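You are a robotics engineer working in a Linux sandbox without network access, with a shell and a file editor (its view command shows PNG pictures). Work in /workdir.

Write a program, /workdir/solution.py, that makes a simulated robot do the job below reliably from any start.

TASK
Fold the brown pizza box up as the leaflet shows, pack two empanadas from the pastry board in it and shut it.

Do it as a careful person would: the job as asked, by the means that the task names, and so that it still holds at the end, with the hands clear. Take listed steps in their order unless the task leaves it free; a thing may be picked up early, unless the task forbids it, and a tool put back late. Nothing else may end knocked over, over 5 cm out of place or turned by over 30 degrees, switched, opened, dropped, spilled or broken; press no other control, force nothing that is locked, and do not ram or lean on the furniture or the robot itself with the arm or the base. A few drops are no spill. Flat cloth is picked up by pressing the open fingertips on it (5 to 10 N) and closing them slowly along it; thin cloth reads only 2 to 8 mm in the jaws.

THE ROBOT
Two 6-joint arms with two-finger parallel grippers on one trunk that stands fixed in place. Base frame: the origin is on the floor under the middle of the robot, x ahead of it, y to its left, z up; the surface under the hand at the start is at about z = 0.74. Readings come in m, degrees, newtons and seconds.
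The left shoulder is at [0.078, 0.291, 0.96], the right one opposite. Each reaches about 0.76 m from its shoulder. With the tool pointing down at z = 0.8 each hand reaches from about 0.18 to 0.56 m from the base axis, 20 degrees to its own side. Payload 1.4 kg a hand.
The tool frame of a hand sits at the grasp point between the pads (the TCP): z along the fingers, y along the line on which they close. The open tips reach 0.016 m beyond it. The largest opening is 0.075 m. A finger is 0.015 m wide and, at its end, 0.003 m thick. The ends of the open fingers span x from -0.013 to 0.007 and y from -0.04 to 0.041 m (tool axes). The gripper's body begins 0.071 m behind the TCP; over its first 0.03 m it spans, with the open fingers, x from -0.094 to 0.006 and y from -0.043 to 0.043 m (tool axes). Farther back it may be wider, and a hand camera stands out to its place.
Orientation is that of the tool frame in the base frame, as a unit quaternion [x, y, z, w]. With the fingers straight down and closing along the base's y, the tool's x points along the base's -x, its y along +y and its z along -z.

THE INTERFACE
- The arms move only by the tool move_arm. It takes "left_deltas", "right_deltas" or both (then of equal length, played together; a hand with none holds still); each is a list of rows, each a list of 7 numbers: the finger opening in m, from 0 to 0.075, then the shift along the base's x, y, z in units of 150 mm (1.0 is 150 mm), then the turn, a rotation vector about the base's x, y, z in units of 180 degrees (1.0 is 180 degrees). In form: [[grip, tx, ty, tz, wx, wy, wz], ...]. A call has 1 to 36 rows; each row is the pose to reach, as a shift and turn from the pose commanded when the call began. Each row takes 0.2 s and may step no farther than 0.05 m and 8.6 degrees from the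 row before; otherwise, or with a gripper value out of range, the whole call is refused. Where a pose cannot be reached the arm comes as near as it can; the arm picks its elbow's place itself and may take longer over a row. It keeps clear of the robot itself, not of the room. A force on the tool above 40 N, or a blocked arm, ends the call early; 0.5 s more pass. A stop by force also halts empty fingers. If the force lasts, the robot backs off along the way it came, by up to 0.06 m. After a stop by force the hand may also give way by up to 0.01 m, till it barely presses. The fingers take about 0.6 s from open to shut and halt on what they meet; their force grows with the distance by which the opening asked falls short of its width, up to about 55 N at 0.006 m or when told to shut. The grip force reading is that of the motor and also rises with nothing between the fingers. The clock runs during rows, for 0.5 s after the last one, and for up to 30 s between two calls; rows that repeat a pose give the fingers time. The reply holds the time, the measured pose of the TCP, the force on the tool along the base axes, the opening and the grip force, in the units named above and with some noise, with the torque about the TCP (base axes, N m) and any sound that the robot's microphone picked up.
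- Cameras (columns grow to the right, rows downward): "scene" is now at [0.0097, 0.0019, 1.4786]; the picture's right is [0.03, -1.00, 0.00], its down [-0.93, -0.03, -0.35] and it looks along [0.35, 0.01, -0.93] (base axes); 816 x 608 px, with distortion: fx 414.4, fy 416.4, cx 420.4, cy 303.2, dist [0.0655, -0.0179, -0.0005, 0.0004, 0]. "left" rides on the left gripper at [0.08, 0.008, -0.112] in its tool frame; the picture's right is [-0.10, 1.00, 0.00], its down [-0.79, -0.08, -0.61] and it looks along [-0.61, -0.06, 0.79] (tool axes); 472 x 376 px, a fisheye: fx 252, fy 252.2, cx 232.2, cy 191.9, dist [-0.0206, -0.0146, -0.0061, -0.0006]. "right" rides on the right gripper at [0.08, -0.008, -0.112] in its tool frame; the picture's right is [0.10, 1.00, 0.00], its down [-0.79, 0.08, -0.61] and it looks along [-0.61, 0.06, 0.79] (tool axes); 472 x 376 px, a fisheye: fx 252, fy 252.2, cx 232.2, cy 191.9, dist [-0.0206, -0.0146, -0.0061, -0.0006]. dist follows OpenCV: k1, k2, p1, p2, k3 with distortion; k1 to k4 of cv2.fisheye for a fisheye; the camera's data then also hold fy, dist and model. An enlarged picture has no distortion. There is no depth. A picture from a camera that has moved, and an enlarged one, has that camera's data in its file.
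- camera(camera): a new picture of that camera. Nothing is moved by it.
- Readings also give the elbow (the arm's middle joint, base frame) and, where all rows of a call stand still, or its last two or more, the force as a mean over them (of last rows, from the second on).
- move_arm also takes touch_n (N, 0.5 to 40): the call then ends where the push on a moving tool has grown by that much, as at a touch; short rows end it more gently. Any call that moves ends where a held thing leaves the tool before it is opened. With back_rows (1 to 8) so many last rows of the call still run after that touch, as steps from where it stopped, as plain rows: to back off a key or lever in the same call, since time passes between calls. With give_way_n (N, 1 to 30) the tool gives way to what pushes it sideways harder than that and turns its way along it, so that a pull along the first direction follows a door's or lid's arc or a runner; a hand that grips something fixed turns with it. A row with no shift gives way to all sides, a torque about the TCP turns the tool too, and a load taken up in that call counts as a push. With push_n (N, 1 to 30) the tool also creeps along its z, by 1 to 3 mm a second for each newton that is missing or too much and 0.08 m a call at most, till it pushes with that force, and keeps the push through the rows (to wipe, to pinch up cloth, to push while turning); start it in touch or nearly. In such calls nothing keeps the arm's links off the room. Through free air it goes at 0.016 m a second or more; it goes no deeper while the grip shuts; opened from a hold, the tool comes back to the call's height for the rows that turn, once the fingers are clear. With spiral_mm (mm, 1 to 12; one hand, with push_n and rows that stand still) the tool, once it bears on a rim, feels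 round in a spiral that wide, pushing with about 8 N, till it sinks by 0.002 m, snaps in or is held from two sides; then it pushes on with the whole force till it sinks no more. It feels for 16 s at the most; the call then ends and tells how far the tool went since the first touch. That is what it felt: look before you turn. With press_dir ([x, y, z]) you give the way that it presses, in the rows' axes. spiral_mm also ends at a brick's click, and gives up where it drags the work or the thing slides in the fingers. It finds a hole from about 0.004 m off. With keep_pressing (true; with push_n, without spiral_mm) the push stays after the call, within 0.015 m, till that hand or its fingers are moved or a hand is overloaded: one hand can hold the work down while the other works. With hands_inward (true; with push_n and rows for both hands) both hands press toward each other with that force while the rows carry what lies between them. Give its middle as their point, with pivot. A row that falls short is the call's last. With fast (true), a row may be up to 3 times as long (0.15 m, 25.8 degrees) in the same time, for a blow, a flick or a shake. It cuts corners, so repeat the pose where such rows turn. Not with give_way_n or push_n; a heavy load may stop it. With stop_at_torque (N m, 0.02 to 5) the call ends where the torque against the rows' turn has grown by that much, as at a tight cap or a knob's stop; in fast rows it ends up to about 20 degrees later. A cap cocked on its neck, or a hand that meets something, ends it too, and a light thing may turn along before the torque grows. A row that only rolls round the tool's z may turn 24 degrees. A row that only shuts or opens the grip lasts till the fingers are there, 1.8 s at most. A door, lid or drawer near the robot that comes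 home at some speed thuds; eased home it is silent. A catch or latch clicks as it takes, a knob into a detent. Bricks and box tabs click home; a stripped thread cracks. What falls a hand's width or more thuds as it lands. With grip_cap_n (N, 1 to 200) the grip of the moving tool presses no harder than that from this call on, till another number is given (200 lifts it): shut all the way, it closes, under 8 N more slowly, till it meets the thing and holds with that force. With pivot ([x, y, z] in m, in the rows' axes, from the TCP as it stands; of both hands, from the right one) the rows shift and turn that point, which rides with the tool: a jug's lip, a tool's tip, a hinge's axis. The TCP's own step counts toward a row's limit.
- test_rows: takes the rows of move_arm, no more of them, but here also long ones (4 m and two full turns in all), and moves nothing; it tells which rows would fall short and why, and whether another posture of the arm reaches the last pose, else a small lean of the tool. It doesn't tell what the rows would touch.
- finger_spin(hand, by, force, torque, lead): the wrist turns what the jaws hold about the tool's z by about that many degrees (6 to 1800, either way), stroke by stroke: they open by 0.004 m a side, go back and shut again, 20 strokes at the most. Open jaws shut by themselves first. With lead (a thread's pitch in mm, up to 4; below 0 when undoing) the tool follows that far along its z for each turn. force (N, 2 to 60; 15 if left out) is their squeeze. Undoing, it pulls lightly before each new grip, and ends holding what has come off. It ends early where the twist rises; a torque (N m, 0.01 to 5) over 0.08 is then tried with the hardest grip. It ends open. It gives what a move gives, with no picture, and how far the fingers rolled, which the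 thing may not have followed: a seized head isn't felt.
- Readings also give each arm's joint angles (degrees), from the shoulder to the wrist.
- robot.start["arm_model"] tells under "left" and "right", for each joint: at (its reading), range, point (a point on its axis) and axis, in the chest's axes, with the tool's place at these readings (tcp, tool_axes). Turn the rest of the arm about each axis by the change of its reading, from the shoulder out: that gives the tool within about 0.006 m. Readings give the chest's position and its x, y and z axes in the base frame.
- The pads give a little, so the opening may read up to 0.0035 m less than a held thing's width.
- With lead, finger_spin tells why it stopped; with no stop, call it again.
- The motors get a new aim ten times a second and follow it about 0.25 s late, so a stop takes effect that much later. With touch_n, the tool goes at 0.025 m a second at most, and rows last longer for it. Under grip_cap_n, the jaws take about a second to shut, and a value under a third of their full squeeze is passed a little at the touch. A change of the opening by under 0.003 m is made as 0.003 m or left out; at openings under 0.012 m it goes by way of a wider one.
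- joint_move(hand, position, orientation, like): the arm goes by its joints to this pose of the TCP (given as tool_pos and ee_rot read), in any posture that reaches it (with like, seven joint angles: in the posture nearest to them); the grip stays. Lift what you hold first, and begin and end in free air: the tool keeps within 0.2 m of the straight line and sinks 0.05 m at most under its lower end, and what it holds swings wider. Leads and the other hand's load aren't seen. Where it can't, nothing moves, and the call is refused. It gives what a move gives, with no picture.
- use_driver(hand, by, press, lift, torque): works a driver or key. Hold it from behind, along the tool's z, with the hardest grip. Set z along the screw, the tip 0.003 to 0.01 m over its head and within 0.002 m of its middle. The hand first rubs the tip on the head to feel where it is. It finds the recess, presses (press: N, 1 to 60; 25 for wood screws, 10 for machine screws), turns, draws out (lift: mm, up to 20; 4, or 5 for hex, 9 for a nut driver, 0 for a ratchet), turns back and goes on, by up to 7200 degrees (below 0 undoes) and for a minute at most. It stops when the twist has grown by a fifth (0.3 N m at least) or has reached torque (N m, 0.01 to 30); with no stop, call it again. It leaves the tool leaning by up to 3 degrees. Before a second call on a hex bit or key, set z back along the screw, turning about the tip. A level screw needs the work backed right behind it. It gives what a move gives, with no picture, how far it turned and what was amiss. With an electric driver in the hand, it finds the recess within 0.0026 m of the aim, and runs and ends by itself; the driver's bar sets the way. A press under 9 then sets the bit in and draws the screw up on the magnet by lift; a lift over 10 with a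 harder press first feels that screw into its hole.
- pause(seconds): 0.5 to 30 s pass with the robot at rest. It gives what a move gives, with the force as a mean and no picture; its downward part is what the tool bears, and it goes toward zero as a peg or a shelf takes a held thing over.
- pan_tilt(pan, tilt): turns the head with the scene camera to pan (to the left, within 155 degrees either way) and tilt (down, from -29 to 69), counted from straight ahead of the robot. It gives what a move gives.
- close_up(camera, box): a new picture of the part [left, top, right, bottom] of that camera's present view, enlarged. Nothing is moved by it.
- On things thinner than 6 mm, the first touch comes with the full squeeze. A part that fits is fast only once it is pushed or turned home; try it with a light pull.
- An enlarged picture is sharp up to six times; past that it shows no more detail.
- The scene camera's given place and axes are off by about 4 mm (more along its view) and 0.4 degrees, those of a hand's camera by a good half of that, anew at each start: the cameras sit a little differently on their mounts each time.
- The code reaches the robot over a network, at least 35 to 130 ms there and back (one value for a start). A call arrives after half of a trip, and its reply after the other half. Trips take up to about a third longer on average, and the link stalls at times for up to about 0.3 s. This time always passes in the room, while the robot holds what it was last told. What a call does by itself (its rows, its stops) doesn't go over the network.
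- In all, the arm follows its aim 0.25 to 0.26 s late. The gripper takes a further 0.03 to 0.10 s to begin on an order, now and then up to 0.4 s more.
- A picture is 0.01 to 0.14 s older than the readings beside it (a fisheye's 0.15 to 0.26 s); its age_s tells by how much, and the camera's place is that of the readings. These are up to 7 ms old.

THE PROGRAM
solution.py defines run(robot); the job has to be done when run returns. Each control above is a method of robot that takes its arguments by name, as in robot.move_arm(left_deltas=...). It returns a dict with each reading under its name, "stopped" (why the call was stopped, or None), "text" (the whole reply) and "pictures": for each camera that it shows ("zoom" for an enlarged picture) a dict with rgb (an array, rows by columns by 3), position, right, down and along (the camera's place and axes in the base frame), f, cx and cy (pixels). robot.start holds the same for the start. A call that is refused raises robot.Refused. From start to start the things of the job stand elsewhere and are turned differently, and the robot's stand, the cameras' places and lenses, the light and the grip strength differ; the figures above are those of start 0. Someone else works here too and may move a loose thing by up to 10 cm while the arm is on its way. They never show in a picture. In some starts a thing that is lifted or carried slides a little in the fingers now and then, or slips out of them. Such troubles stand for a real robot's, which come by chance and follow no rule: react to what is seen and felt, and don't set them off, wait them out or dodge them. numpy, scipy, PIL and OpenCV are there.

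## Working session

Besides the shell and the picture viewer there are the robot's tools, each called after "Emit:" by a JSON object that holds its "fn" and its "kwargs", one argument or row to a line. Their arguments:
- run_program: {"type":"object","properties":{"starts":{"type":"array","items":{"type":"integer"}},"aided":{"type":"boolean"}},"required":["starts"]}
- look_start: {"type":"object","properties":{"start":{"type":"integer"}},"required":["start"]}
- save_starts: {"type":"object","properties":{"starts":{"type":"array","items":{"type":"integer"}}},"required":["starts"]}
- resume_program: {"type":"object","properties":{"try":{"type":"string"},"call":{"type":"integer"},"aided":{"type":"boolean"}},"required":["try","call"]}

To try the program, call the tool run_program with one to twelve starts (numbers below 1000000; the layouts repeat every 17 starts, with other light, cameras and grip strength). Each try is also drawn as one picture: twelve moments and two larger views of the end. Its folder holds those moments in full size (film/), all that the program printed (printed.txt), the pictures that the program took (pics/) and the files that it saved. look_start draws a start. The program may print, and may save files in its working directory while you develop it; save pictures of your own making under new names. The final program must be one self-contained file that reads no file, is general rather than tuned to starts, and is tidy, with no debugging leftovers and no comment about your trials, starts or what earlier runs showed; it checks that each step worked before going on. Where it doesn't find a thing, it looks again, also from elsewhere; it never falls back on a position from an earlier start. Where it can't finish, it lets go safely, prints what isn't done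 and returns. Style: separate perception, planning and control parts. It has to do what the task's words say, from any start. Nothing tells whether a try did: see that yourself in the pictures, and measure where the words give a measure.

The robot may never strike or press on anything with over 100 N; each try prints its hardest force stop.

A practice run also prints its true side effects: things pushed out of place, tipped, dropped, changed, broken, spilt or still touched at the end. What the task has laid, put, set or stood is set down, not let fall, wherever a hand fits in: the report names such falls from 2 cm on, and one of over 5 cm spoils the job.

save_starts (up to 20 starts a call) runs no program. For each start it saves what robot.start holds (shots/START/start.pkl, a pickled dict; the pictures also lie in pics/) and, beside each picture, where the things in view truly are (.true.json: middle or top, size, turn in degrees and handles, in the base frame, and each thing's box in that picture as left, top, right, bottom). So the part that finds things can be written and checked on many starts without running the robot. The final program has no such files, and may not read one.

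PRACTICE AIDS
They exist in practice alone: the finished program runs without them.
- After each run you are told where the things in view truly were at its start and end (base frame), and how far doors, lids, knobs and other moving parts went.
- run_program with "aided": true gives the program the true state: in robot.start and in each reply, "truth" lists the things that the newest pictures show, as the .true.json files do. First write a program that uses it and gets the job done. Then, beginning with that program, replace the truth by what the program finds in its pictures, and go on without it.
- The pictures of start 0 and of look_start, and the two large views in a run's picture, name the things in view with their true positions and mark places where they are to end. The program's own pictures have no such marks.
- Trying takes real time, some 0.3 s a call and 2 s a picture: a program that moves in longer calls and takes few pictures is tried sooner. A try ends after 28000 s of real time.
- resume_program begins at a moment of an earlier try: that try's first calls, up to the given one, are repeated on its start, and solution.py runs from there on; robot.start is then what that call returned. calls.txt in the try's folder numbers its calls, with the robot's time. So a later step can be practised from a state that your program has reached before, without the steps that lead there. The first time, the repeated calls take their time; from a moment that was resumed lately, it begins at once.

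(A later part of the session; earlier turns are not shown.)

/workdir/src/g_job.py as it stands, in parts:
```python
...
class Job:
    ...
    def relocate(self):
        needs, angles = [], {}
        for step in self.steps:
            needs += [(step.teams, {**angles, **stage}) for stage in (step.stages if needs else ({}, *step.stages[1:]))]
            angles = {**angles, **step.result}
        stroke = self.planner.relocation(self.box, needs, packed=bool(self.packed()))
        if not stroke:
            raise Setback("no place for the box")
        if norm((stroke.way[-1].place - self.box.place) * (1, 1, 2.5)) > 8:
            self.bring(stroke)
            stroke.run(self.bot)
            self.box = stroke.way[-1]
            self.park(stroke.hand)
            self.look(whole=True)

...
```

Emit:
{"fn": "run_program", "kwargs": {
  "starts": [28,20,19,22,27,18],
  "aided": true
}}

```text
start 28: the program ran to its end; ended at 311 s after 171 calls; force stops 1, the hardest at 45 N; side effects: empanada box is still touched; empanada box left side is still touched; picture: runs/072_start28/film.png
truly, at the start (base frame, m): brown pizza box middle [0.399, 0.126, 0.741], turned 29.0 degrees; empanada middle [0.435, -0.274, 0.769], turned 57.0 degrees; brown pizza box inside top [0.399, 0.128, 0.743], turned 29.0 degrees; empanada middle [0.362, -0.216, 0.769], turned 45.0 degrees; pastry board middle [0.398, -0.245, 0.747], turned 52.0 degrees; brown pizza box left back ear middle [0.262, 0.161, 0.741], turned to 0.0 degrees (shut 90.0, open 0.0); brown pizza box left side middle [0.31, 0.076, 0.741], turned to 0.0 degrees (shut 90.0, open 0.0); brown pizza box back wall middle [0.351, 0.212, 0.741], turned to -0.0 degrees (shut 90.0, open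 0.0); brown pizza box left lid wing middle [0.223, 0.249, 0.741], turned to 0.0 degrees (shut 90.0, open 0.0); brown pizza box lid middle [0.305, 0.293, 0.741], turned to -0.0 degrees (shut 90.0, open 0.0); brown pizza box left front ear middle [0.359, -0.012, 0.741], turned to -0.0 degrees (shut 90.0, open 0.0); brown pizza box front wall middle [0.448, 0.041, 0.741], turned to -0.0 degrees (shut 90.0, open 0.0); brown pizza box right back ear middle [0.441, 0.262, 0.741], turned to 0.0 degrees (shut 90.0, open 0.0); brown pizza box right side middle [0.489, 0.177, 0.741], turned to 0.0 degrees (shut 90.0, open 0.0); brown pizza box wall top middle [0.46, 0.019, 0.741], turned to -0.0 degrees (shut 90.0, open 0.0); brown pizza box inner wall middle [0.472, -0.002, 0.741], turned to 0.0 degrees (shut 90.0, open 0.0)
truly, at the end (base frame, m): brown pizza box middle [0.383, 0.102, 0.741], turned 22.0 degrees; empanada middle [0.435, -0.274, 0.769], turned 57.0 degrees; brown pizza box inside top [0.383, 0.103, 0.743], turned 22.0 degrees; empanada middle [0.362, -0.216, 0.769], turned 45.0 degrees; brown pizza box left side middle [0.313, 0.073, 0.762], turned to 104.8 degrees (shut 90.0, open 0.0); brown pizza box back wall middle [0.347, 0.193, 0.742], turned to 0.0 degrees (shut 90.0, open 0.0); brown pizza box left front ear middle [0.35, -0.02, 0.762], turned to 0.1 degrees (shut 90.0, open 0.0); brown pizza box right side middle [0.462, 0.133, 0.763], turned to 80.5 degrees (shut 90.0, open 0.0); brown pizza box right back ear middle [0.428, 0.225, 0.762], turned to -6.8 degrees (shut 90.0, open 0.0); brown pizza box left back ear middle [0.276, 0.164, 0.762], turned to 0.1 degrees (shut 90.0, open 0.0); brown pizza box front wall middle [0.42, 0.011, 0.742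], turned to 0.2 degrees (shut 90.0, open 0.0); brown pizza box wall top middle [0.429, -0.013, 0.742], turned to 0.9 degrees (shut 90.0, open 0.0); brown pizza box inner wall middle [0.438, -0.035, 0.745], turned to 8.5 degrees (shut 90.0, open 0.0); brown pizza box lid middle [0.312, 0.279, 0.742], turned to -0.0 degrees (shut 90.0, open 0.0); brown pizza box right lid wing middle [0.397, 0.317, 0.742], turned to 0.0 degrees (shut 90.0, open 0.0); brown pizza box right front ear middle [0.502, 0.042, 0.762], turned to -6.8 degrees (shut 90.0, open 0.0)
truly, parts that move: brown pizza box left back ear turns from 90 (shut) to 0 (open) degrees: 0 at the start, 0 to 0.1 on the way, 0.1 at the end; brown pizza box left side turns from 90 (shut) to 0 (open) degrees: 0 at the start, 0 to 104.8 on the way, 104.8 at the end; brown pizza box back wall turns from 90 (shut) to 0 (open) degrees: -0 at the start, -0.1 to 0.1 on the way, 0 at the end; brown pizza box left lid wing turns from 90 (shut) to 0 (open) degrees: 0 at the start, 0 to 0 on the way, 0 at the end; brown pizza box lid turns from 90 (shut) to 0 (open) degrees: -0 at the start, -0.1 to -0 on the way, -0 at the end; brown pizza box left front ear turns from 90 (shut) to 0 (open) degrees: -0 at the start, -0 to 0.1 on the way, 0.1 at the end; brown pizza box front wall turns from 90 (shut) to 0 (open) degrees: -0 at the start, -0.1 to 0.2 on the way, 0.2 at the end; brown pizza box right back ear turns from 90 (shut) to 0 (open) degrees: 0 at the start, -22.4 to 0.1 on the way, -6.8 at the end
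Gave up: could not get the hands clear and see the box again. Not done: raise the near side; fold the near back ear in; fold the near front ear in; fold the far back ear in; fold the far front ear in; straighten the far side; straighten the near side; fold the front wall over and click its tabs in; bend the lid's far wing up; bend the lid's near wing up; bend the lid's flap up; crease the back wall; pack two empanadas; shut the lid.

start 20: the program ran to its end; ended at 422 s after 216 calls; force stops 2, the hardest at 50 N; side effects: none; picture: runs/072_start20/film.png
truly, at the start (base frame, m): brown pizza box middle [0.393, 0.173, 0.741], turned -12.0 degrees; empanada middle [0.413, -0.222, 0.769], turned -37.0 degrees; brown pizza box inside top [0.393, 0.175, 0.743], turned -12.0 degrees; empanada middle [0.475, -0.153, 0.769], turned -49.0 degrees; brown pizza box left front ear middle [0.272, 0.096, 0.741], turned to -0.0 degrees (shut 90.0, open 0.0); brown pizza box front wall middle [0.373, 0.077, 0.741], turned to -0.0 degrees (shut 90.0, open 0.0); brown pizza box wall top middle [0.368, 0.053, 0.741], turned to -0.0 degrees (shut 90.0, open 0.0); pastry board middle [0.444, -0.187, 0.747], turned -42.0 degrees; brown pizza box inner wall middle [0.363, 0.029, 0.741], turned to 0.0 degrees (shut 90.0, open 0.0); brown pizza box left side middle [0.292, 0.195, 0.741], turned to 0.0 degrees (shut 90.0, open 0.0); brown pizza box right front ear middle [0.473, 0.054, 0.741], turned to -0.0 degrees (shut 90.0, open 0.0); brown pizza box right side middle [0.494, 0.152, 0.741], turned to 0.0 degrees (shut 90.0, open 0.0); brown pizza box left back ear middle [0.313, 0.29, 0.741], turned to 0.0 degrees (shut 90.0, open 0.0); brown pizza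 box back wall middle [0.413, 0.27, 0.741], turned to -0.0 degrees (shut 90.0, open 0.0); rusty sieve middle [0.52, -0.38, 0.786], turned -90.0 degrees; brown pizza box right back ear middle [0.514, 0.248, 0.741], turned to 0.0 degrees (shut 90.0, open 0.0)
truly, at the end (base frame, m): brown pizza box middle [0.47, 0.152, 0.742], turned 7.0 degrees; empanada middle [0.413, -0.222, 0.769], turned -37.0 degrees; brown pizza box inside top [0.469, 0.154, 0.743], turned 7.0 degrees; empanada middle [0.475, -0.153, 0.769], turned -49.0 degrees; ring nut middle [0.31, -0.49, 0.75], turned 180.0 degrees; new sieve middle [0.41, -0.46, 0.786], turned -90.0 degrees; brown pizza box left lid wing middle [0.354, 0.334, 0.742], turned to 0.5 degrees (shut 90.0, open 0.0); brown pizza box lid flap middle [0.437, 0.43, 0.742], turned to 0.0 degrees (shut 90.0, open 0.0); brown pizza box lid middle [0.447, 0.342, 0.742], turned to -0.0 degrees (shut 90.0, open 0.0); brown pizza box left back ear middle [0.373, 0.239, 0.762], turned to -1.0 degrees (shut 90.0, open 0.0); rusty sieve middle [0.52, -0.38, 0.786], turned -90.0 degrees; brown pizza box back wall middle [0.458, 0.25, 0.742], turned to 0.0 degrees (shut 90.0, open 0.0); brown pizza box right lid wing middle [0.539, 0.356, 0.742], turned to 0.0 degrees (shut 90.0, open 0.0); pastry board middle [0.444, -0.187, 0.747], turned -42.0 degrees; brown pizza box left side middle [0.384, 0.142, 0.763], turned to 78.5 degrees (shut 90.0, open 0.0); brown pizza box right back ear middle [0.544, 0.259, 0.762], turned to -2.6 degrees (shut 90.0, open 0.0)
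truly, parts that move: brown pizza box left front ear turns from 90 (shut) to 0 (open) degrees: -0 at the start, -5 to 0.1 on the way, -1 at the end; brown pizza box front wall turns from 90 (shut) to 0 (open) degrees: -0 at the start, -0.1 to 0.2 on the way, 0 at the end; brown pizza box wall top turns from 90 (shut) to 0 (open) degrees: -0 at the start, -0 to 16.7 on the way, 2.7 at the end; brown pizza box inner wall turns from 90 (shut) to 0 (open) degrees: 0 at the start, 0 to 24.8 on the way, 6.5 at the end; brown pizza box left side turns from 90 (shut) to 0 (open) degrees: 0 at the start, 0 to 136.9 on the way, 78.5 at the end; brown pizza box right front ear turns from 90 (shut) to 0 (open) degrees: -0 at the start, -16.5 to -0 on the way, -2.6 at the end; brown pizza box right side turns from 90 (shut) to 0 (open) degrees: 0 at the start, 0 to 142.2 on the way, 80.3 at the end; brown pizza box left back ear turns from 90 (shut) to 0 (open) degrees: 0 at the start, -5 to 1.3 on the way, -1 at the end
Gave up: could not raise the near side. Not done: raise the near side; fold the near back ear in; fold the near front ear in; fold the far back ear in; fold the far front ear in; straighten the far side; straighten the near side; fold the front wall over and click its tabs in; bend the lid's far wing up; bend the lid's near wing up; bend the lid's flap up; crease the back wall; pack two empanadas; shut the lid.

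start 19: the program ran to its end; ended at 669 s after 325 calls; force stops 1, the hardest at 40 N; side effects: none; picture: runs/072_start19/film.png
truly, at the start (base frame, m): brown pizza box middle [0.512, -0.046, 0.741], turned 29.0 degrees; empanada middle [0.444, -0.356, 0.769], turned -159.0 degrees; brown pizza box inside top [0.511, -0.045, 0.743], turned 29.0 degrees; empanada middle [0.401, -0.274, 0.769], turned -147.0 degrees; pastry board middle [0.423, -0.315, 0.747], turned -152.0 degrees; brown pizza box lid flap middle [0.375, 0.197, 0.741], turned to 0.0 degrees (shut 90.0, open 0.0); brown pizza box left front ear middle [0.471, -0.184, 0.741], turned to -0.0 degrees (shut 90.0, open 0.0); brown pizza box left side middle [0.422, -0.097, 0.741], turned to 0.0 degrees (shut 90.0, open 0.0); new sieve middle [0.46, -0.51, 0.786], turned -90.0 degrees; brown pizza box left back ear middle [0.375, -0.012, 0.741], turned to 0.0 degrees (shut 90.0, open 0.0); brown pizza box lid middle [0.418, 0.12, 0.741], turned to 0.0 degrees (shut 90.0, open 0.0); ring nut middle [0.36, -0.54, 0.75], turned -180.0 degrees; brown pizza box right lid wing middle [0.498, 0.168, 0.741], turned to 0.0 degrees (shut 90.0, open 0.0); rusty sieve middle [0.57, -0.43, 0.786], turned -90.0 degrees; brown pizza box left lid wing middle [0.336, 0.077, 0.741], turned to 0.0 degrees (shut 90.0, open 0.0); brown pizza box front wall middle [0.56, -0.132, 0.741], turned to -0.0 degrees (shut 90.0, open 0.0)
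truly, at the end (base frame, m): brown pizza box middle [0.402, 0.033, 0.742], turned 11.0 degrees; empanada middle [0.444, -0.356, 0.769], turned -159.0 degrees; brown pizza box inside top [0.402, 0.034, 0.743], turned 11.0 degrees; empanada middle [0.401, -0.274, 0.769], turned -147.0 degrees; ring nut middle [0.36, -0.54, 0.75], turned -180.0 degrees; new sieve middle [0.46, -0.51, 0.786], turned -90.0 degrees; brown pizza box lid flap middle [0.347, 0.307, 0.742], turned to 0.0 degrees (shut 90.0, open 0.0); pastry board middle [0.423, -0.315, 0.747], turned -152.0 degrees; brown pizza box left lid wing middle [0.273, 0.205, 0.742], turned to 0.0 degrees (shut 90.0, open 0.0); brown pizza box lid middle [0.365, 0.22, 0.741], turned to 0.0 degrees (shut 90.0, open 0.0); rusty sieve middle [0.57, -0.43, 0.786], turned -90.0 degrees; brown pizza box right lid wing middle [0.456, 0.241, 0.742], turned to 0.1 degrees (shut 90.0, open 0.0); brown pizza box back wall middle [0.383, 0.129, 0.742], turned to -0.0 degrees (shut 90.0, open 0.0); brown pizza box left back ear middle [0.326, 0.093, 0.768], turned to 87.4 degrees (shut 90.0, open 0.0); brown pizza box right back ear middle [0.468, 0.145, 0.762], turned to -4.2 degrees (shut 90.0, open 0.0); brown pizza box inner wall middle [0.431, -0.112, 0.745], turned to 8.4 degrees (shut 90.0, open 0.0)
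truly, parts that move: brown pizza box lid flap turns from 90 (shut) to 0 (open) degrees: 0 at the start, 0 to 0 on the way, 0 at the end; brown pizza box left front ear turns from 90 (shut) to 0 (open) degrees: -0 at the start, -29.4 to 172 on the way, 90.3 at the end; brown pizza box left side turns from 90 (shut) to 0 (open) degrees: 0 at the start, 0 to 147.3 on the way, 76.1 at the end; brown pizza box left back ear turns from 90 (shut) to 0 (open) degrees: 0 at the start, -29.3 to 170.3 on the way, 87.4 at the end; brown pizza box lid turns from 90 (shut) to 0 (open) degrees: 0 at the start, -0.1 to 0.2 on the way, 0 at the end; brown pizza box right lid wing turns from 90 (shut) to 0 (open) degrees: 0 at the start, 0 to 0.1 on the way, 0.1 at the end; brown pizza box left lid wing turns from 90 (shut) to 0 (open) degrees: 0 at the start, 0 to 0.1 on the way, 0 at the end; brown pizza box front wall turns from 90 (shut) to 0 (open) degrees: -0 at the start, -0.1 to 0.3 on the way, 0 at the end
Gave up: could not fold the far back ear in. Not done: fold the far back ear in; fold the far front ear in; straighten the far side; straighten the near side; fold the front wall over and click its tabs in; bend the lid's far wing up; bend the lid's near wing up; bend the lid's flap up; crease the back wall; pack two empanadas; shut the lid.

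start 22: the program ran to its end; ended at 766 s after 363 calls; force stops 0; side effects: none; picture: runs/072_start22/film.png
truly, at the start (base frame, m): brown pizza box middle [0.465, 0.065, 0.741], turned -13.0 degrees; empanada middle [0.547, -0.222, 0.769], turned -75.0 degrees; brown pizza box inside top [0.466, 0.067, 0.743], turned -13.0 degrees; empanada middle [0.639, -0.206, 0.769], turned -87.0 degrees; brown pizza box inner wall middle [0.432, -0.079, 0.741], turned to 0.0 degrees (shut 90.0, open 0.0); brown pizza box left lid wing middle [0.418, 0.275, 0.741], turned to 0.0 degrees (shut 90.0, open 0.0); new sieve middle [0.51, -0.46, 0.786], turned -90.0 degrees; brown pizza box wall top middle [0.438, -0.055, 0.741], turned to -0.0 degrees (shut 90.0, open 0.0); brown pizza box lid flap middle [0.529, 0.338, 0.741], turned to 0.0 degrees (shut 90.0, open 0.0); ring nut middle [0.41, -0.49, 0.75], turned 180.0 degrees; pastry board middle [0.593, -0.214, 0.747], turned -80.0 degrees; brown pizza box front wall middle [0.443, -0.031, 0.741], turned to -0.0 degrees (shut 90.0, open 0.0); brown pizza box left front ear middle [0.342, -0.009, 0.741], turned to -0.0 degrees (shut 90.0, open 0.0); rusty sieve middle [0.62, -0.38, 0.786], turned -90.0 degrees; brown pizza box lid middle [0.509, 0.252, 0.741], turned to 0.0 degrees (shut 90.0, open 0.0); brown pizza box right front ear middle [0.543, -0.056, 0.741], turned to -0.0 degrees (shut 90.0, open 0.0)
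truly, at the end (base frame, m): brown pizza box middle [0.467, 0.084, 0.742], turned -8.0 degrees; empanada middle [0.547, -0.222, 0.769], turned -75.0 degrees; brown pizza box inside top [0.467, 0.086, 0.743], turned -8.0 degrees; empanada middle [0.639, -0.206, 0.769], turned -87.0 degrees; ring nut middle [0.41, -0.49, 0.75], turned 180.0 degrees; brown pizza box left lid wing middle [0.402, 0.29, 0.742], turned to 0.0 degrees (shut 90.0, open 0.0); new sieve middle [0.51, -0.46, 0.786], turned -90.0 degrees; brown pizza box lid flap middle [0.507, 0.361, 0.741], turned to 0.0 degrees (shut 90.0, open 0.0); brown pizza box left back ear middle [0.379, 0.196, 0.742], turned to 0.0 degrees (shut 90.0, open 0.0); brown pizza box lid middle [0.494, 0.273, 0.741], turned to 0.0 degrees (shut 90.0, open 0.0); brown pizza box back wall middle [0.481, 0.181, 0.741], turned to -0.0 degrees (shut 90.0, open 0.0); rusty sieve middle [0.62, -0.38, 0.786], turned -90.0 degrees; brown pizza box left side middle [0.364, 0.099, 0.742], turned to 0.0 degrees (shut 90.0, open 0.0); brown pizza box right lid wing middle [0.587, 0.263, 0.742], turned to 0.0 degrees (shut 90.0, open 0.0)
truly, parts that move: brown pizza box inner wall turns from 90 (shut) to 0 (open) degrees: 0 at the start, 0 to 24.2 on the way, 6 at the end; brown pizza box left lid wing turns from 90 (shut) to 0 (open) degrees: 0 at the start, 0 to 0 on the way, 0 at the end; brown pizza box wall top turns from 90 (shut) to 0 (open) degrees: -0 at the start, -0 to 15.1 on the way, 2.4 at the end; brown pizza box lid flap turns from 90 (shut) to 0 (open) degrees: 0 at the start, 0 to 0 on the way, 0 at the end; brown pizza box front wall turns from 90 (shut) to 0 (open) degrees: -0 at the start, -0.1 to -0 on the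 way, 0 at the end; brown pizza box left front ear turns from 90 (shut) to 0 (open) degrees: -0 at the start, -0 to -0 on the way, 0 at the end; brown pizza box lid turns from 90 (shut) to 0 (open) degrees: 0 at the start, 0 to 0 on the way, 0 at the end; brown pizza box right front ear turns from 90 (shut) to 0 (open) degrees: -0 at the start, -0 to 0.1 on the way, 0.1 at the end
Gave up: could not raise the far side. Not done: raise the far side; raise the near side; fold the near back ear in; fold the near front ear in; fold the far back ear in; fold the far front ear in; straighten the far side; straighten the near side; fold the front wall over and click its tabs in; bend the lid's far wing up; bend the lid's near wing up; bend the lid's flap up; crease the back wall; pack two empanadas; shut the lid.

start 27: the program ran to its end; ended at 652 s after 314 calls; force stops 3, the hardest at 73 N; side effects: none; picture: runs/072_start27/film.png
truly, at the start (base frame, m): brown pizza box middle [0.322, 0.086, 0.741], turned 1.0 degrees; empanada middle [0.257, -0.207, 0.769], turned 95.0 degrees; brown pizza box inside top [0.322, 0.087, 0.743], turned 1.0 degrees; empanada middle [0.348, -0.188, 0.769], turned 107.0 degrees; brown pizza box back wall middle [0.32, 0.184, 0.741], turned to -0.0 degrees (shut 90.0, open 0.0); brown pizza box right side middle [0.425, 0.088, 0.741], turned to 0.0 degrees (shut 90.0, open 0.0); brown pizza box left side middle [0.219, 0.083, 0.741], turned to 0.0 degrees (shut 90.0, open 0.0); brown pizza box front wall middle [0.325, -0.013, 0.741], turned to -0.0 degrees (shut 90.0, open 0.0); brown pizza box right back ear middle [0.423, 0.186, 0.741], turned to 0.0 degrees (shut 90.0, open 0.0); brown pizza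 box wall top middle [0.325, -0.037, 0.741], turned to -0.0 degrees (shut 90.0, open 0.0); brown pizza box left back ear middle [0.217, 0.181, 0.741], turned to 0.0 degrees (shut 90.0, open 0.0); brown pizza box right front ear middle [0.428, -0.012, 0.741], turned to -0.0 degrees (shut 90.0, open 0.0); brown pizza box left front ear middle [0.222, -0.017, 0.741], turned to -0.0 degrees (shut 90.0, open 0.0); brown pizza box inner wall middle [0.326, -0.062, 0.741], turned to 0.0 degrees (shut 90.0, open 0.0); pastry board middle [0.302, -0.197, 0.747], turned 102.0 degrees; brown pizza box lid middle [0.317, 0.277, 0.741], turned to 0.0 degrees (shut 90.0, open 0.0)
truly, at the end (base frame, m): brown pizza box middle [0.368, 0.204, 0.742], turned 10.0 degrees; empanada middle [0.257, -0.207, 0.769], turned 95.0 degrees; brown pizza box inside top [0.367, 0.206, 0.743], turned 10.0 degrees; empanada middle [0.348, -0.188, 0.769], turned 107.0 degrees; new sieve middle [0.31, -0.41, 0.786], turned -90.0 degrees; ring nut middle [0.21, -0.44, 0.75], turned 180.0 degrees; brown pizza box left lid wing middle [0.243, 0.38, 0.742], turned to 0.0 degrees (shut 90.0, open 0.0); brown pizza box lid flap middle [0.321, 0.48, 0.742], turned to 0.0 degrees (shut 90.0, open 0.0); brown pizza box lid middle [0.336, 0.393, 0.741], turned to 0.0 degrees (shut 90.0, open 0.0); brown pizza box left back ear middle [0.27, 0.286, 0.763], turned to 4.6 degrees (shut 90.0, open 0.0); rusty sieve middle [0.42, -0.33, 0.786], turned -90.0 degrees; brown pizza box back wall middle [0.351, 0.301, 0.742], turned to -0.0 degrees (shut 90.0, open 0.0); brown pizza box right lid wing middle [0.427, 0.411, 0.742], turned to 0.1 degrees (shut 90.0, open 0.0); brown pizza box right back ear middle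 [0.437, 0.315, 0.762], turned to -1.1 degrees (shut 90.0, open 0.0); brown pizza box left side middle [0.284, 0.19, 0.763], turned to 82.6 degrees (shut 90.0, open 0.0); pastry board middle [0.302, -0.197, 0.747], turned 102.0 degrees
truly, parts that move: brown pizza box back wall turns from 90 (shut) to 0 (open) degrees: -0 at the start, -0.1 to 0.1 on the way, -0 at the end; brown pizza box right side turns from 90 (shut) to 0 (open) degrees: 0 at the start, 0 to 140.2 on the way, 76.5 at the end; brown pizza box left side turns from 90 (shut) to 0 (open) degrees: 0 at the start, 0 to 160 on the way, 82.6 at the end; brown pizza box front wall turns from 90 (shut) to 0 (open) degrees: -0 at the start, -0.5 to 0.5 on the way, -0 at the end; brown pizza box right back ear turns from 90 (shut) to 0 (open) degrees: 0 at the start, -11.7 to 0.1 on the way, -1.1 at the end; brown pizza box wall top turns from 90 (shut) to 0 (open) degrees: -0 at the start, -0 to 15.1 on the way, 0.6 at the end; brown pizza box left back ear turns from 90 (shut) to 0 (open) degrees: 0 at the start, -74.5 to 4.6 on the way, 4.6 at the end; brown pizza box right front ear turns from 90 (shut) to 0 (open) degrees: -0 at the start, -11.7 to 0.1 on the way, -1.1 at the end
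Gave up: could not fold the near back ear in. Not done: fold the near back ear in; fold the near front ear in; fold the far back ear in; fold the far front ear in; straighten the far side; straighten the near side; fold the front wall over and click its tabs in; bend the lid's far wing up; bend the lid's near wing up; bend the lid's flap up; crease the back wall; pack two empanadas; shut the lid.

start 18: the program ran to its end; ended at 1297 s after 742 calls; force stops 1, the hardest at 44 N; side effects: none; picture: runs/072_start18/film.png
truly, at the start (base frame, m): brown pizza box middle [0.357, 0.154, 0.741], turned 29.0 degrees; empanada middle [0.447, -0.182, 0.769], turned 130.0 degrees; brown pizza box inside top [0.356, 0.156, 0.743], turned 29.0 degrees; empanada middle [0.511, -0.114, 0.769], turned 142.0 degrees; new sieve middle [0.41, -0.46, 0.786], turned -90.0 degrees; ring nut middle [0.31, -0.49, 0.75], turned 180.0 degrees; brown pizza box left side middle [0.267, 0.104, 0.741], turned to 0.0 degrees (shut 90.0, open 0.0); brown pizza box left back ear middle [0.22, 0.19, 0.741], turned to 0.0 degrees (shut 90.0, open 0.0); brown pizza box back wall middle [0.309, 0.24, 0.741], turned to -0.0 degrees (shut 90.0, open 0.0); brown pizza box front wall middle [0.404, 0.068, 0.741], turned to -0.0 degrees (shut 90.0, open 0.0); brown pizza box left front ear middle [0.315, 0.017, 0.741], turned to -0.0 degrees (shut 90.0, open 0.0); brown pizza box wall top middle [0.416, 0.046, 0.741], turned to -0.0 degrees (shut 90.0, open 0.0); brown pizza box right side middle [0.447, 0.204, 0.741], turned to 0.0 degrees (shut 90.0, open 0.0); brown pizza box right back ear middle [0.4, 0.289, 0.741], turned to 0.0 degrees (shut 90.0, open 0.0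); rusty sieve middle [0.52, -0.38, 0.786], turned -90.0 degrees; brown pizza box inner wall middle [0.428, 0.025, 0.741], turned to 0.0 degrees (shut 90.0, open 0.0)
truly, at the end (base frame, m): brown pizza box middle [0.377, 0.093, 0.741], turned 18.0 degrees; empanada middle [0.447, -0.182, 0.769], turned 130.0 degrees; brown pizza box inside top [0.376, 0.095, 0.743], turned 18.0 degrees; empanada middle [0.511, -0.114, 0.769], turned 142.0 degrees; ring nut middle [0.31, -0.49, 0.75], turned 180.0 degrees; new sieve middle [0.41, -0.46, 0.786], turned -90.0 degrees; brown pizza box lid flap middle [0.288, 0.358, 0.742], turned to 0.2 degrees (shut 90.0, open 0.0); brown pizza box lid middle [0.316, 0.275, 0.742], turned to -0.0 degrees (shut 90.0, open 0.0); brown pizza box right lid wing middle [0.396, 0.304, 0.755], turned to 58.7 degrees (shut 90.0, open 0.0); brown pizza box left lid wing middle [0.227, 0.248, 0.742], turned to 0.0 degrees (shut 90.0, open 0.0); rusty sieve middle [0.52, -0.38, 0.786], turned -90.0 degrees; brown pizza box back wall middle [0.346, 0.186, 0.742], turned to 0.0 degrees (shut 90.0, open 0.0); brown pizza box right back ear middle [0.407, 0.185, 0.763], turned to 79.8 degrees (shut 90.0, open 0.0); brown pizza box left back ear middle [0.299, 0.145, 0.764], turned to 89.2 degrees (shut 90.0, open 0.0); brown pizza box left side middle [0.299, 0.067, 0.763], turned to 88.6 degrees (shut 90.0, open 0.0); scrap tray middle [0.41, -0.8, 0.755], turned -90.0 degrees
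truly, parts that move: brown pizza box left side turns from 90 (shut) to 0 (open) degrees: 0 at the start, 0 to 145.5 on the way, 88.6 at the end; brown pizza box left back ear turns from 90 (shut) to 0 (open) degrees: 0 at the start, -24.4 to 172 on the way, 89.2 at the end; brown pizza box back wall turns from 90 (shut) to 0 (open) degrees: -0 at the start, -0.1 to 0.7 on the way, 0 at the end; brown pizza box front wall turns from 90 (shut) to 0 (open) degrees: -0 at the start, -1.2 to 93.8 on the way, 89.4 at the end; brown pizza box left front ear turns from 90 (shut) to 0 (open) degrees: -0 at the start, -24.4 to 172 on the way, 89.5 at the end; brown pizza box wall top turns from 90 (shut) to 0 (open) degrees: -0 at the start, -0 to 97.7 on the way, 80.3 at the end; brown pizza box right side turns from 90 (shut) to 0 (open) degrees: 0 at the start, 0 to 145.9 on the way, 88.6 at the end; brown pizza box right back ear turns from 90 (shut) to 0 (open) degrees: 0 at the start, -26.6 to 156.2 on the way, 79.8 at the end
Gave up: could not bend the lid's near wing up. Not done: bend the lid's near wing up; bend the lid's flap up; crease the back wall; pack two empanadas; shut the lid.
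```

```bash
cd /workdir && cat > dev/lg.py <<'E'
import sys,re,glob
# lg.py RUNPATTERN [from to] : overview (no range) or detail
for f in sorted(glob.glob(f'/workdir/runs/{sys.argv[1]}/log.txt')):
    print('==',f.split('/')[3]); lo,hi=(int(sys.argv[2]),int(sys.argv[3])) if len(sys.argv)>3 else (None,None); cur=''
    for l in open(f):
        l=re.sub(r' +',' ',l.rstrip()).replace('[ ','[').replace(' ]',']').replace('. ',' ').replace('.]',']'); w=l.split(' ')
        if not w[0].isdigit():
            if lo is None and 'Error' in l: print(l[:160])
            continue
        if lo is not None:
            if lo<=int(w[0])<=hi and w[2] not in('cpu',): print(w[0],' '.join(w[2:])[:190].replace(' tip ',' ').replace('goal','>'))
            continue
        if w[2]=='STEP':
            print(cur) if cur else None; cur=w[0]+' '+' '.join(w[3:]).split(' box [')[0].replace('the ','')[:22]+':'
        elif w[2]=='strokes': cur+=' '+'+'.join(m[0]+m[1][0].upper() for m in re.findall(r'(\w+)\((left|right)',l))
        elif w[2] in('LOOK','GLANCE') and ':' in l: cur+=' '+' '.join(re.findall(r'\w+:-?\d+/[-?\d]+!?',l))+';'
        elif w[2]=='SETBACK': cur+=f' SB@{w[0]}('+l[-42:]+')'
        elif w[2]=='relocation': cur+=f' RELOC@{w[0]}'+re.findall(r'\) (\[.*?\])',l)[0]
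        elif w[2] in('STOP','CRASH','END','lost','GAVE'): cur+=f' {w[2]}@{w[0]}'+(' '+' '.join(w[3:])[:110] if w[2]=='END' else '')
    if cur: print(cur)
E
python3 dev/lg.py '072_start28'; python3 dev/lg.py '072_start20';  python3 dev/lg.py '072_start18'
```

```text
== 072_start28
 RELOC@26[385 90 5]
54 lift inner wall's edge: FirstLiftR IW:0/-0; IW:11/4!;
65 lift inner wall's edge: FirstLiftR IW:6/4; IW:11/8;
75 raise far side: FirstLiftL FS:0/0 FFE:0/0 FBE:-1/0; FS:6/6 FFE:0/0 FBE:0/0;
87 raise far side: SweepL+HoldR FS:84/83 FFE:-6/? FBE:-7/-7;
113 raise near side: FirstLiftL NS:0/0 NFE:0/0 NBE:-0/0; NS:20/14! NFE:0/0 NBE:0/0;
124 raise near side: SweepR+HoldL STOP@138 SB@138(TBACK raise the near side a row fell short) STOP@139 SB@139( 261s SETBACK in recovery a row fell short) STOP@140 SB@140( 262s SETBACK in recovery a row fell short) STOP@141 SB@141( 262s SETBACK in recovery a row fell short) NS:57/58 NFE:0/? NBE:0/0;
147 raise near side: SweepR+HoldL STOP@150 SB@150(the commanded pose is now the measured one) NS:56/? NFE:0/? NBE:0/0;
154 raise near side: SweepR+HoldL STOP@165 SB@165(TBACK raise the near side a row fell short) STOP@166 SB@166( 307s SETBACK in recovery a row fell short) STOP@167 SB@167( 308s SETBACK in recovery a row fell short) STOP@168 SB@168( 309s SETBACK in recovery a row fell short) STOP@169 SB@169( 309s SETBACK in recovery a row fell short) STOP@170 STOP@171 END@171 TRUE FBE=-7 FFE=-7 FS=80 IW=8 NS=105 WT=1 |383,102,22
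== 072_start20
 RELOC@25[385 120 5]
55 lift inner wall's edge: FirstLiftL IW:2/-0; IW:8/2!;
66 lift inner wall's edge: FirstLiftL IW:11/2!; IW:14/6!;
74 raise far side: FirstLiftL FS:1/0 FFE:-1/0 FBE:0/0; FS:3/6 FFE:-2/0 FBE:-0/0;
85 raise far side: SweepL+HoldR FS:82/? FFE:-2/? FBE:-2/-3;
110 raise near side: FirstLiftL NS:1/0 NFE:-2/0 NBE:0/0; NS:9/14 NFE:-4/0 NBE:0/0;
120 raise near side: SweepR+HoldL STOP@124 SB@124(TBACK raise the near side a row fell short) STOP@125 SB@125( 248s SETBACK in recovery a row fell short) lost@129 NS:14/14 NFE:0/? NBE:0/0;
132 raise near side: FirstLiftL NS:1/7! NFE:0/0 NBE:0/1; STOP@135 SB@135(the commanded pose is now the measured one) NS:11/11 NFE:0/? NBE:0/1;
139 raise near side: FirstLiftL NS:10/11 NFE:0/0 NBE:0/1; NS:9/19! NFE:-4/0 NBE:0/1;
150 raise near side: SweepR+HoldL STOP@165 SB@165(TBACK raise the near side a row fell short) lost@170 NS:56/56 NFE:0/? NBE:-0/1;
173 raise near side: SweepR+HoldL STOP@176 SB@176(the commanded pose is now the measured one) NS:56/56 NFE:0/? NBE:0/1;
181 raise near side: SweepR+HoldL NS:78/76 NFE:-2/? NBE:-2/-1;
200 raise near side: SweepR+HoldL NS:80/78 NFE:-3/? NBE:-2/-1; END@216 TRUE FBE=-3 FFE=-3 FS=80 IW=6 NBE=-1 NFE=-1 NS=78 NW=0 WT=3 |470,152,7
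== 072_start18
 RELOC@25[385 120 -5]
54 lift inner wall's edge: FirstLiftL IW:0/-0; IW:9/3!;
65 lift inner wall's edge: FirstLiftL IW:10/3!; IW:9/7;
76 raise far side: FirstLiftL FS:4/0 FFE:-0/0 FBE:0/0; FS:7/12! FFE:-1/0 FBE:0/0;
85 raise far side: SweepL+HoldR FS:86/84 FFE:-8/? FBE:-10/-9;
112 raise near side: FirstLiftL NS:0/0 NFE:0/0 NBE:-4/0; NS:20/16 NFE:0/0 NBE:0/0;
120 raise near side: SweepR+HoldL NS:81/82 NFE:-9/? NBE:-1/-9!;
143 fold near back ear in: RELOC@145[385 120 -5] EarFoldL+HoldR NBE:91/90 NS:74/74;
169 fold near front ear in: EarFoldR+HoldL NFE:90/? NS:73/74;
184 fold far back ear in: EarFoldL+HoldR FBE:26/26 FS:85/84;
199 fold far back ear in: EarFoldL+HoldR FBE:81/80 FS:70/68;
214 fold far front ear in: RELOC@216[370 150 -5] EarFoldL+HoldR FFE:85/? FS:80/78;
241 straighten far side: StraightenL+HoldR STOP@247 SB@247(K straighten the far side a row fell short) FS:80/78;
253 straighten far side: StraightenL+HoldR STOP@256 SB@256(the commanded pose is now the measured one) FS:80/78;
260 straighten near side: StraightenR+HoldL NS:81/82;
272 fold front wall over a: FrontWallR+HoldL W:90/? WT:98/? IW:97/?;
312 bend lid's far wing up: FirstLiftL FW:0/0; FW:14/7!;
322 bend lid's far wing up: FirstLiftL FW:14/7!; FW:14/19;
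333 bend lid's far wing up: CurlL FW:22/19; FW:24/24;
342 bend lid's far wing up: CurlL FW:29/24; FW:28/29;
353 bend lid's far wing up: CurlL FW:26/29; STOP@359 SB@359(end the lid's far wing up a row fell short) lost@362 FW:45/39!;
365 bend lid's far wing up: RELOC@367[385 90 5] STOP@370 SB@370(end the lid's far wing up a row fell short) STOP@371 SB@371( 760s SETBACK in recovery a row fell short) lost@374 FW:42/39;
377 bend lid's far wing up: RELOC@379[385 90 5] CurlL FW:44/39; FW:58/59;
401 bend lid's near wing u: RELOC@404[385 90 5] RELOC@416[385 90 5] RELOC@428[385 90 5] SB@438( lid's near wing up the hands cannot reach) NW:6/0!;
440 bend lid's near wing u: RELOC@442[385 90 5] RELOC@453[385 90 5] RELOC@465[385 90 5] SB@475( lid's near wing up the hands cannot reach) NW:4/0;
477 bend lid's near wing u: RELOC@479[385 90 5] RELOC@491[385 90 5] RELOC@503[385 90 5] SB@513( lid's near wing up the hands cannot reach) NW:5/0;
515 bend lid's near wing u: RELOC@517[385 90 5] RELOC@528[385 90 5] RELOC@540[385 90 5] SB@550( lid's near wing up the hands cannot reach) NW:4/0;
552 bend lid's near wing u: RELOC@554[385 90 5] RELOC@566[385 90 5] RELOC@578[385 90 5] SB@588( lid's near wing up the hands cannot reach) NW:5/0;
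590 bend lid's near wing u: RELOC@592[385 90 5] RELOC@604[385 90 5] RELOC@616[385 90 5] SB@626( lid's near wing up the hands cannot reach) NW:4/0;
628 bend lid's near wing u: RELOC@630[385 90 5] RELOC@642[385 90 5] RELOC@654[385 90 5] SB@664( lid's near wing up the hands cannot reach) NW:4/0;
666 bend lid's near wing u: RELOC@668[385 90 5] RELOC@680[385 90 5] RELOC@692[385 90 5] SB@702( lid's near wing up the hands cannot reach) NW:4/0;
704 bend lid's near wing u: RELOC@706[385 90 5] RELOC@718[385 90 5] RELOC@730[385 90 5] SB@740( lid's near wing up the hands cannot reach) NW:4/0; END@742 TRUE FBE=80 FFE=90 FS=89 FW=59 W=89 IW=99 NBE=89 NFE=90 NS=89 WT=80 |377,93,18
```

```bash
cd /workdir && python3 dev/lg.py 072_start28 26 36; python3 dev/lg.py 072_start28 130 139; python3 dev/lg.py 072_start28 148 150;  python3 dev/lg.py 072_start18 404 426; grep -h TEXT runs/072*/log.txt | grep short | cut -c1-230 | awk 'NR%3==0' | head -12
```

```text
== 072_start28
26 relocation Drag(left, 135, [-0 0]) [385 90 5] spare 1 serves 22 of 22
28 GLANCE LEFT [398.6 128.5 28.9] err[-0.4 2.5 -0.1]
29 Drag l [-0.8 -0.2 11.8] > [0 0 12] F [0 0 0] o70 |399,126,29
30 Drag l [-1.7 0.7 1.9] > [0 0 3] F [0 0 -10] o70 |399,126,29
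31 Drag l [-33.6 -32.7 1.8] > [-31 -27 3] F [-4 -3 -10] o70 |392,97,22
32 Drag l [-30.5 -29.2 76.2] > [-31 -27 75] F [0 0 0] o70 |392,97,22
34 LOOK [390.2 100.1 21.8] err[-1.8 3.1 -0.2]
35 empanadas [(([434.6, -269.9]), (754.0), 59), (([358.4, -211.6]), (754.0), 46)] TRUE [(([435., -274., 769]), 57), (([362., -216., 769]), 45)]
== 072_start28
130 Sweep r [-135.8 -37.6 12.9] > [-137 -40 9] F [0 0 0] o0 |390,99,22
132 Sweep r [-120.7 -38.5 3.4] > [-126 -40 0] F [6 0 0] o0 |390,99,22
133 Sweep r [-117.3 -38.6 12.1] > [-121 -40 13] F [7 0 -1] o0 NS=26 |390,99,22
134 Sweep r [-113.5 -38.7 19.3] > [-108 -40 26] F [4 0 -2] o0 NS=38 |390,99,22
135 Sweep r [-111.4 -39 21.7] > [-100 -40 30] F [3 0 -1] o0 NS=42 |390,99,22
136 Sweep r [-99.4 -38.7 31.5] > [-90 -40 32] F [4 0 1] o0 NS=63 |391,99,22
137 Sweep r [-79.6 -38.4 36.9] > [-81 -40 33] F [4 0 0] o0 NS=90 |391,99,22
138 TEXT right hand out of reach, approached as far as the arm can: row 2 (row 2: the arm would meet the other arm; short by 0.004 m and 1.0 degrees)
138 STOP a row fell short
138 SETBACK raise the near side a row fell short
139 TEXT left hand out of reach, approached as far as the arm can: row 4 (row 4: the arm would meet the other arm; short by 0.015 m and 1.0 degrees)
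139 STOP a row fell short
139 SETBACK in recovery a row fell short
== 072_start28
149 GLANCE LEFT [382.7 104.6 21.3] err[-1.3 2.6 -0.7]
150 STOP stopped in row 8 (left hand): the force on the tool passed its limit at 45 N (the readings are from after the stop); the commanded pose is now the measured one
150 SETBACK raise the near side stopped in row 8 (left hand): the force on the tool passed its limit at 45 N (the readings are from after the stop); the commanded pose is now the measured one
== 072_start18
404 empanadas [(([455.2, -188.9]), (754.0), 128), (([520.2, -121]), (754.0), 143)] TRUE [(([447., -182., 769]), 130), (([511., -114., 769]), 142)]
404 relocation Drag(left, 135, [-0 0]) [385 90 5] spare 1 serves 8 of 8
406 GLANCE LEFT [363.8 90.1 23.1] err[6.8 -3.9 -0.9]
407 Drag l [-3.9 1.5 11] > [0 0 12] F [0 0 0] o70 |357,94,24
409 Drag l [-2.9 2.6 2.2] > [0 0 3] F [0 0 -10] o70 |357,94,24
410 Drag l [20.6 -10.2 2] > [19 -8 3] F [4 -2 -10] o70 |369,93,21
411 Drag l [17 -7.6 75.9] > [19 -8 75] F [0 0 0] o70 |369,93,21
413 LOOK [374.4 89.8 21.2] err[5.4 -3.2 0.2]
414 empanadas [(([455.2, -188.8]), (754.0), 128), (([520.1, -121.1]), (754.0), 143)] TRUE [(([447., -182., 769]), 130), (([511., -114., 769]), 142)]
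415 LOOK [374.4 89.8 21.2] err[5.4 -3.2 0.2]
416 empanadas [(([455.2, -188.9]), (754.0), 128), (([520 , -121.1]), (754.0), 143)] TRUE [(([447., -182., 769]), 130), (([511., -114., 769]), 142)]
416 relocation Drag(left, 135, [-0 0]) [385 90 5] spare 1 serves 8 of 8
418 GLANCE LEFT [374.4 87.8 21.2] err[5.4 -5.2 0.2]
419 Drag l [-1.6 1.7 8.8] > [0 0 12] F [0 0 0] o70 |369,93,21
421 Drag l [-1.9 0.5 2.3] > [0 0 3] F [0 0 -10] o70 |369,93,21
422 Drag l [11.6 -2.6 2] > [11 -2 3] F [3 -1 -10] o70 |371,93,21
423 Drag l [9.8 -2.3 74.4] > [11 -2 75] F [0 0 0] o70 |371,93,21
425 LOOK [375.8 89.6 20.6] err[4.8 -3.4 -0.4]
426 empanadas [(([455.3, -188.9]), (754.0), 128), (([520.3, -120.8]), (754.0), 142)] TRUE [(([447., -182., 769]), 130), (([511., -114., 769]), 142)]
370 759s TEXT left hand out of reach, approached as far as the arm can: row 2 (row 2: the arm would meet the robot's body; short by 0.006 m and 0.0 degrees)
168 322s TEXT left hand out of reach, approached as far as the arm can: row 1 (row 1: the arm would meet the other arm; short by 0.014 m and 2.0 degrees)
165 324s TEXT right hand out of reach, approached as far as the arm can: row 2 (row 2: the arm would meet the other arm; short by 0.008 m and 1.0 degrees)
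138 260s TEXT right hand out of reach, approached as far as the arm can: row 2 (row 2: the arm would meet the other arm; short by 0.004 m and 1.0 degrees)
141 262s TEXT left hand out of reach, approached as far as the arm can: row 1 (row 1: the arm would meet the other arm; short by 0.018 m and 2.0 degrees)
167 308s TEXT right hand out of reach, approached as far as the arm can: row 1 (row 1: the arm would meet the other arm; short by 0.008 m and 1.0 degrees)
170 310s TEXT left hand out of reach, approached as far as the arm can: row 1 (row 1: the arm would meet the other arm; short by 0.016 m and 3.0 degrees)
```

```bash
cd /workdir && sed -n '136,139p' runs/072_start28/calls.txt | cut -c1-300; grep -h "strokes.*Sweep(right" runs/072*/log.txt | cut -c1-140; python3 dev/lg.py 072_start20 120 125; python3 dev/lg.py 072_start20 162 166;  python3 dev/lg.py 072_start18 241 247;  python3 dev/lg.py 072_start18 353 359; python3 dev/lg.py 072_start18 367 370
```

```text
136 257.4 s move_arm
137 258.5 s move_arm
138 259.5 s move_arm
139 260.9 s move_arm
120 238s strokes (Sweep(right, 270, [0. 0.]), Hold(left, 135, [15. 10.]))
211 415s strokes (Sweep(right, 270, [-12. -15.]), Hold(left, 135, [ 0. 10.]))
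120 237s strokes (Sweep(right, 270, [  0. -15.]), Hold(left, 135, [15. 25.]))
150 297s strokes (Sweep(right, 270, [-12. -30.]), Hold(left, 135, [ 0. 10.]))
173 336s strokes (Sweep(right, 270, [-12. -15.]), Hold(left, 135, [ 0. 25.]))
181 351s strokes (Sweep(right, 270, [  0. -30.]), Hold(left, 135, [15. 10.]))
200 388s strokes (Sweep(right, 270, [  0. -30.]), Hold(left, 135, [15. 10.]))
231 439s strokes (Sweep(right, 270, [  0. -15.]), Hold(left, 135, [15. 10.]))
124 238s strokes (Sweep(right, 270, [-12. -15.]), Hold(left, 135, [ 0. 10.]))
147 274s strokes (Sweep(right, 270, [  0. -15.]), Hold(left, 135, [15. 25.]))
154 287s strokes (Sweep(right, 270, [0. 0.]), Hold(left, 135, [15. 10.]))
== 072_start20
120 GLANCE LEFT [388.1 129.9 -7.1] NS:9/14 NFE:-4/0 NBE:0/0 err[-2.9 -9.1 -0.1]
120 STEP raise the near side box [388.1 129.9 -7.1] FBE=-3 FFE=-3 FS=81 IW=6 NS=14 TRUE FBE=-3 FFE=-3 FS=81 IW=6 NS=14 WT=3 |391,139,-7
120 strokes (Sweep(right, 270, [0 -15]), Hold(left, 135, [15 25]))
122 GLANCE LEFT [384.9 135.4 -7.9] err[-6.1 -3.6 -0.9]
123 Hold l [16.5 15.6 -0.3] > [20 15 3] F [0 0 -24] o0 |391,139,-7
124 TEXT right hand out of reach, approached as far as the arm can: row 15 (row 15: the arm would meet the other arm; short by 0.01 m and 1.0 degrees)
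124 STOP a row fell short
124 SETBACK raise the near side a row fell short
125 TEXT left hand out of reach, approached as far as the arm can: row 1 (row 1: the arm would meet the other arm; short by 0.017 m and 1.0 degrees)
125 STOP a row fell short
125 SETBACK in recovery a row fell short
== 072_start20
162 Sweep r [-107.9 -12.1 24] > [-91 -10 32] F [4 0 1] o0 NS=52 |400,148,-4
163 Sweep r [-102.4 -11.9 27.1] > [-87 -10 33] F [5 0 1] o0 NS=59 |400,148,-4
164 Sweep r [-78 -11.5 33.9] > [-83 -10 33] F [7 0 1] o0 NS=95 |400,148,-4
165 TEXT right hand out of reach, approached as far as the arm can: row 2 (row 2: the arm would meet the other arm; short by 0.008 m and 1.0 degrees)
165 STOP a row fell short
165 SETBACK raise the near side a row fell short
== 072_start18
241 LOOK [356 157.1 21] FFE:85/? FS:80/78 err[6 -3.9 0]
241 STEP straighten the far side box [356 157.1 21] FBE=80 FFE=86 FS=78 IW=7 NBE=90 NFE=89 NS=74 TRUE FBE=80 FFE=86 FS=78 IW=7 NBE=90 NFE=89 NS=74 WT=3 |350,161,21
241 strokes (Straighten(left, 90, [14 0]), Hold(right, 270, [0 -10]))
243 GLANCE RIGHT [357 155.1 20.9] err[7 -5.9 -0.1]
244 Hold r [-4.7 -100.4 -2.3] > [0 -95 3] F [0 0 -20] o0 |350,161,21
246 GLANCE LEFT [353.9 159.9 21.9] err[3.9 -1.1 0.9]
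247 TEXT left hand out of reach, approached as far as the arm can: row 3 (row 3: the arm would meet the other arm; short by 0.008 m and 1.0 degrees)
247 STOP a row fell short
247 SETBACK straighten the far side a row fell short
== 072_start18
353 GLANCE LEFT [344.1 141.5 24.3] FW:28/29 err[8.1 1.5 0.3]
353 STEP bend the lid's far wing up box [344.1 141.5 24.3] FBE=88 FFE=88 FS=90 FW=29 W=89 IW=99 NBE=88 NFE=88 NS=90 WT=80 TRUE FBE=80 FFE=90 FS=89 FW=29 W=89 IW=99 NBE=89 NFE=90 NS=89 WT=80 |336
353 strokes (Curl(left, 270, [-0 -20]),)
355 GLANCE LEFT [338.6 139.9 23.5] FW:26/29 err[2.6 -0.1 -0.5]
356 Curl l [78.6 200.4 27] > [78 200 27] F [0 0 0] o74 |336,140,24
357 Curl l [80.4 199.4 0.5] > [78 200 2] F [0 0 -28] o73 |336,140,24
358 Curl l [78.2 199.2 2.5] > [75 200 3] F [0 0 -28] o63 FW=37 |337,141,23
359 TEXT left hand out of reach, approached as far as the arm can: row 10 (row 10: the arm would meet the robot's body; short by 0.008 m and 1.0 degrees)
359 STOP a row fell short
359 SETBACK bend the lid's far wing up a row fell short
== 072_start18
367 empanadas [(([455.3, -188.9]), (754.0), 128), (([520.4, -121]), (754.0), 144)] TRUE [(([447., -182., 769]), 130), (([511., -114., 769]), 142)]
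367 relocation Drag(left, 135, [-0 0]) [385 90 5] spare 1 serves 10 of 10
369 GLANCE LEFT [310 120.7 35.9] err[1 2.7 -1.1]
370 TEXT left hand out of reach, approached as far as the arm can: row 2 (row 2: the arm would meet the robot's body; short by 0.006 m and 0.0 degrees)
370 STOP a row fell short
370 SETBACK bend the lid's far wing up a row fell short
```

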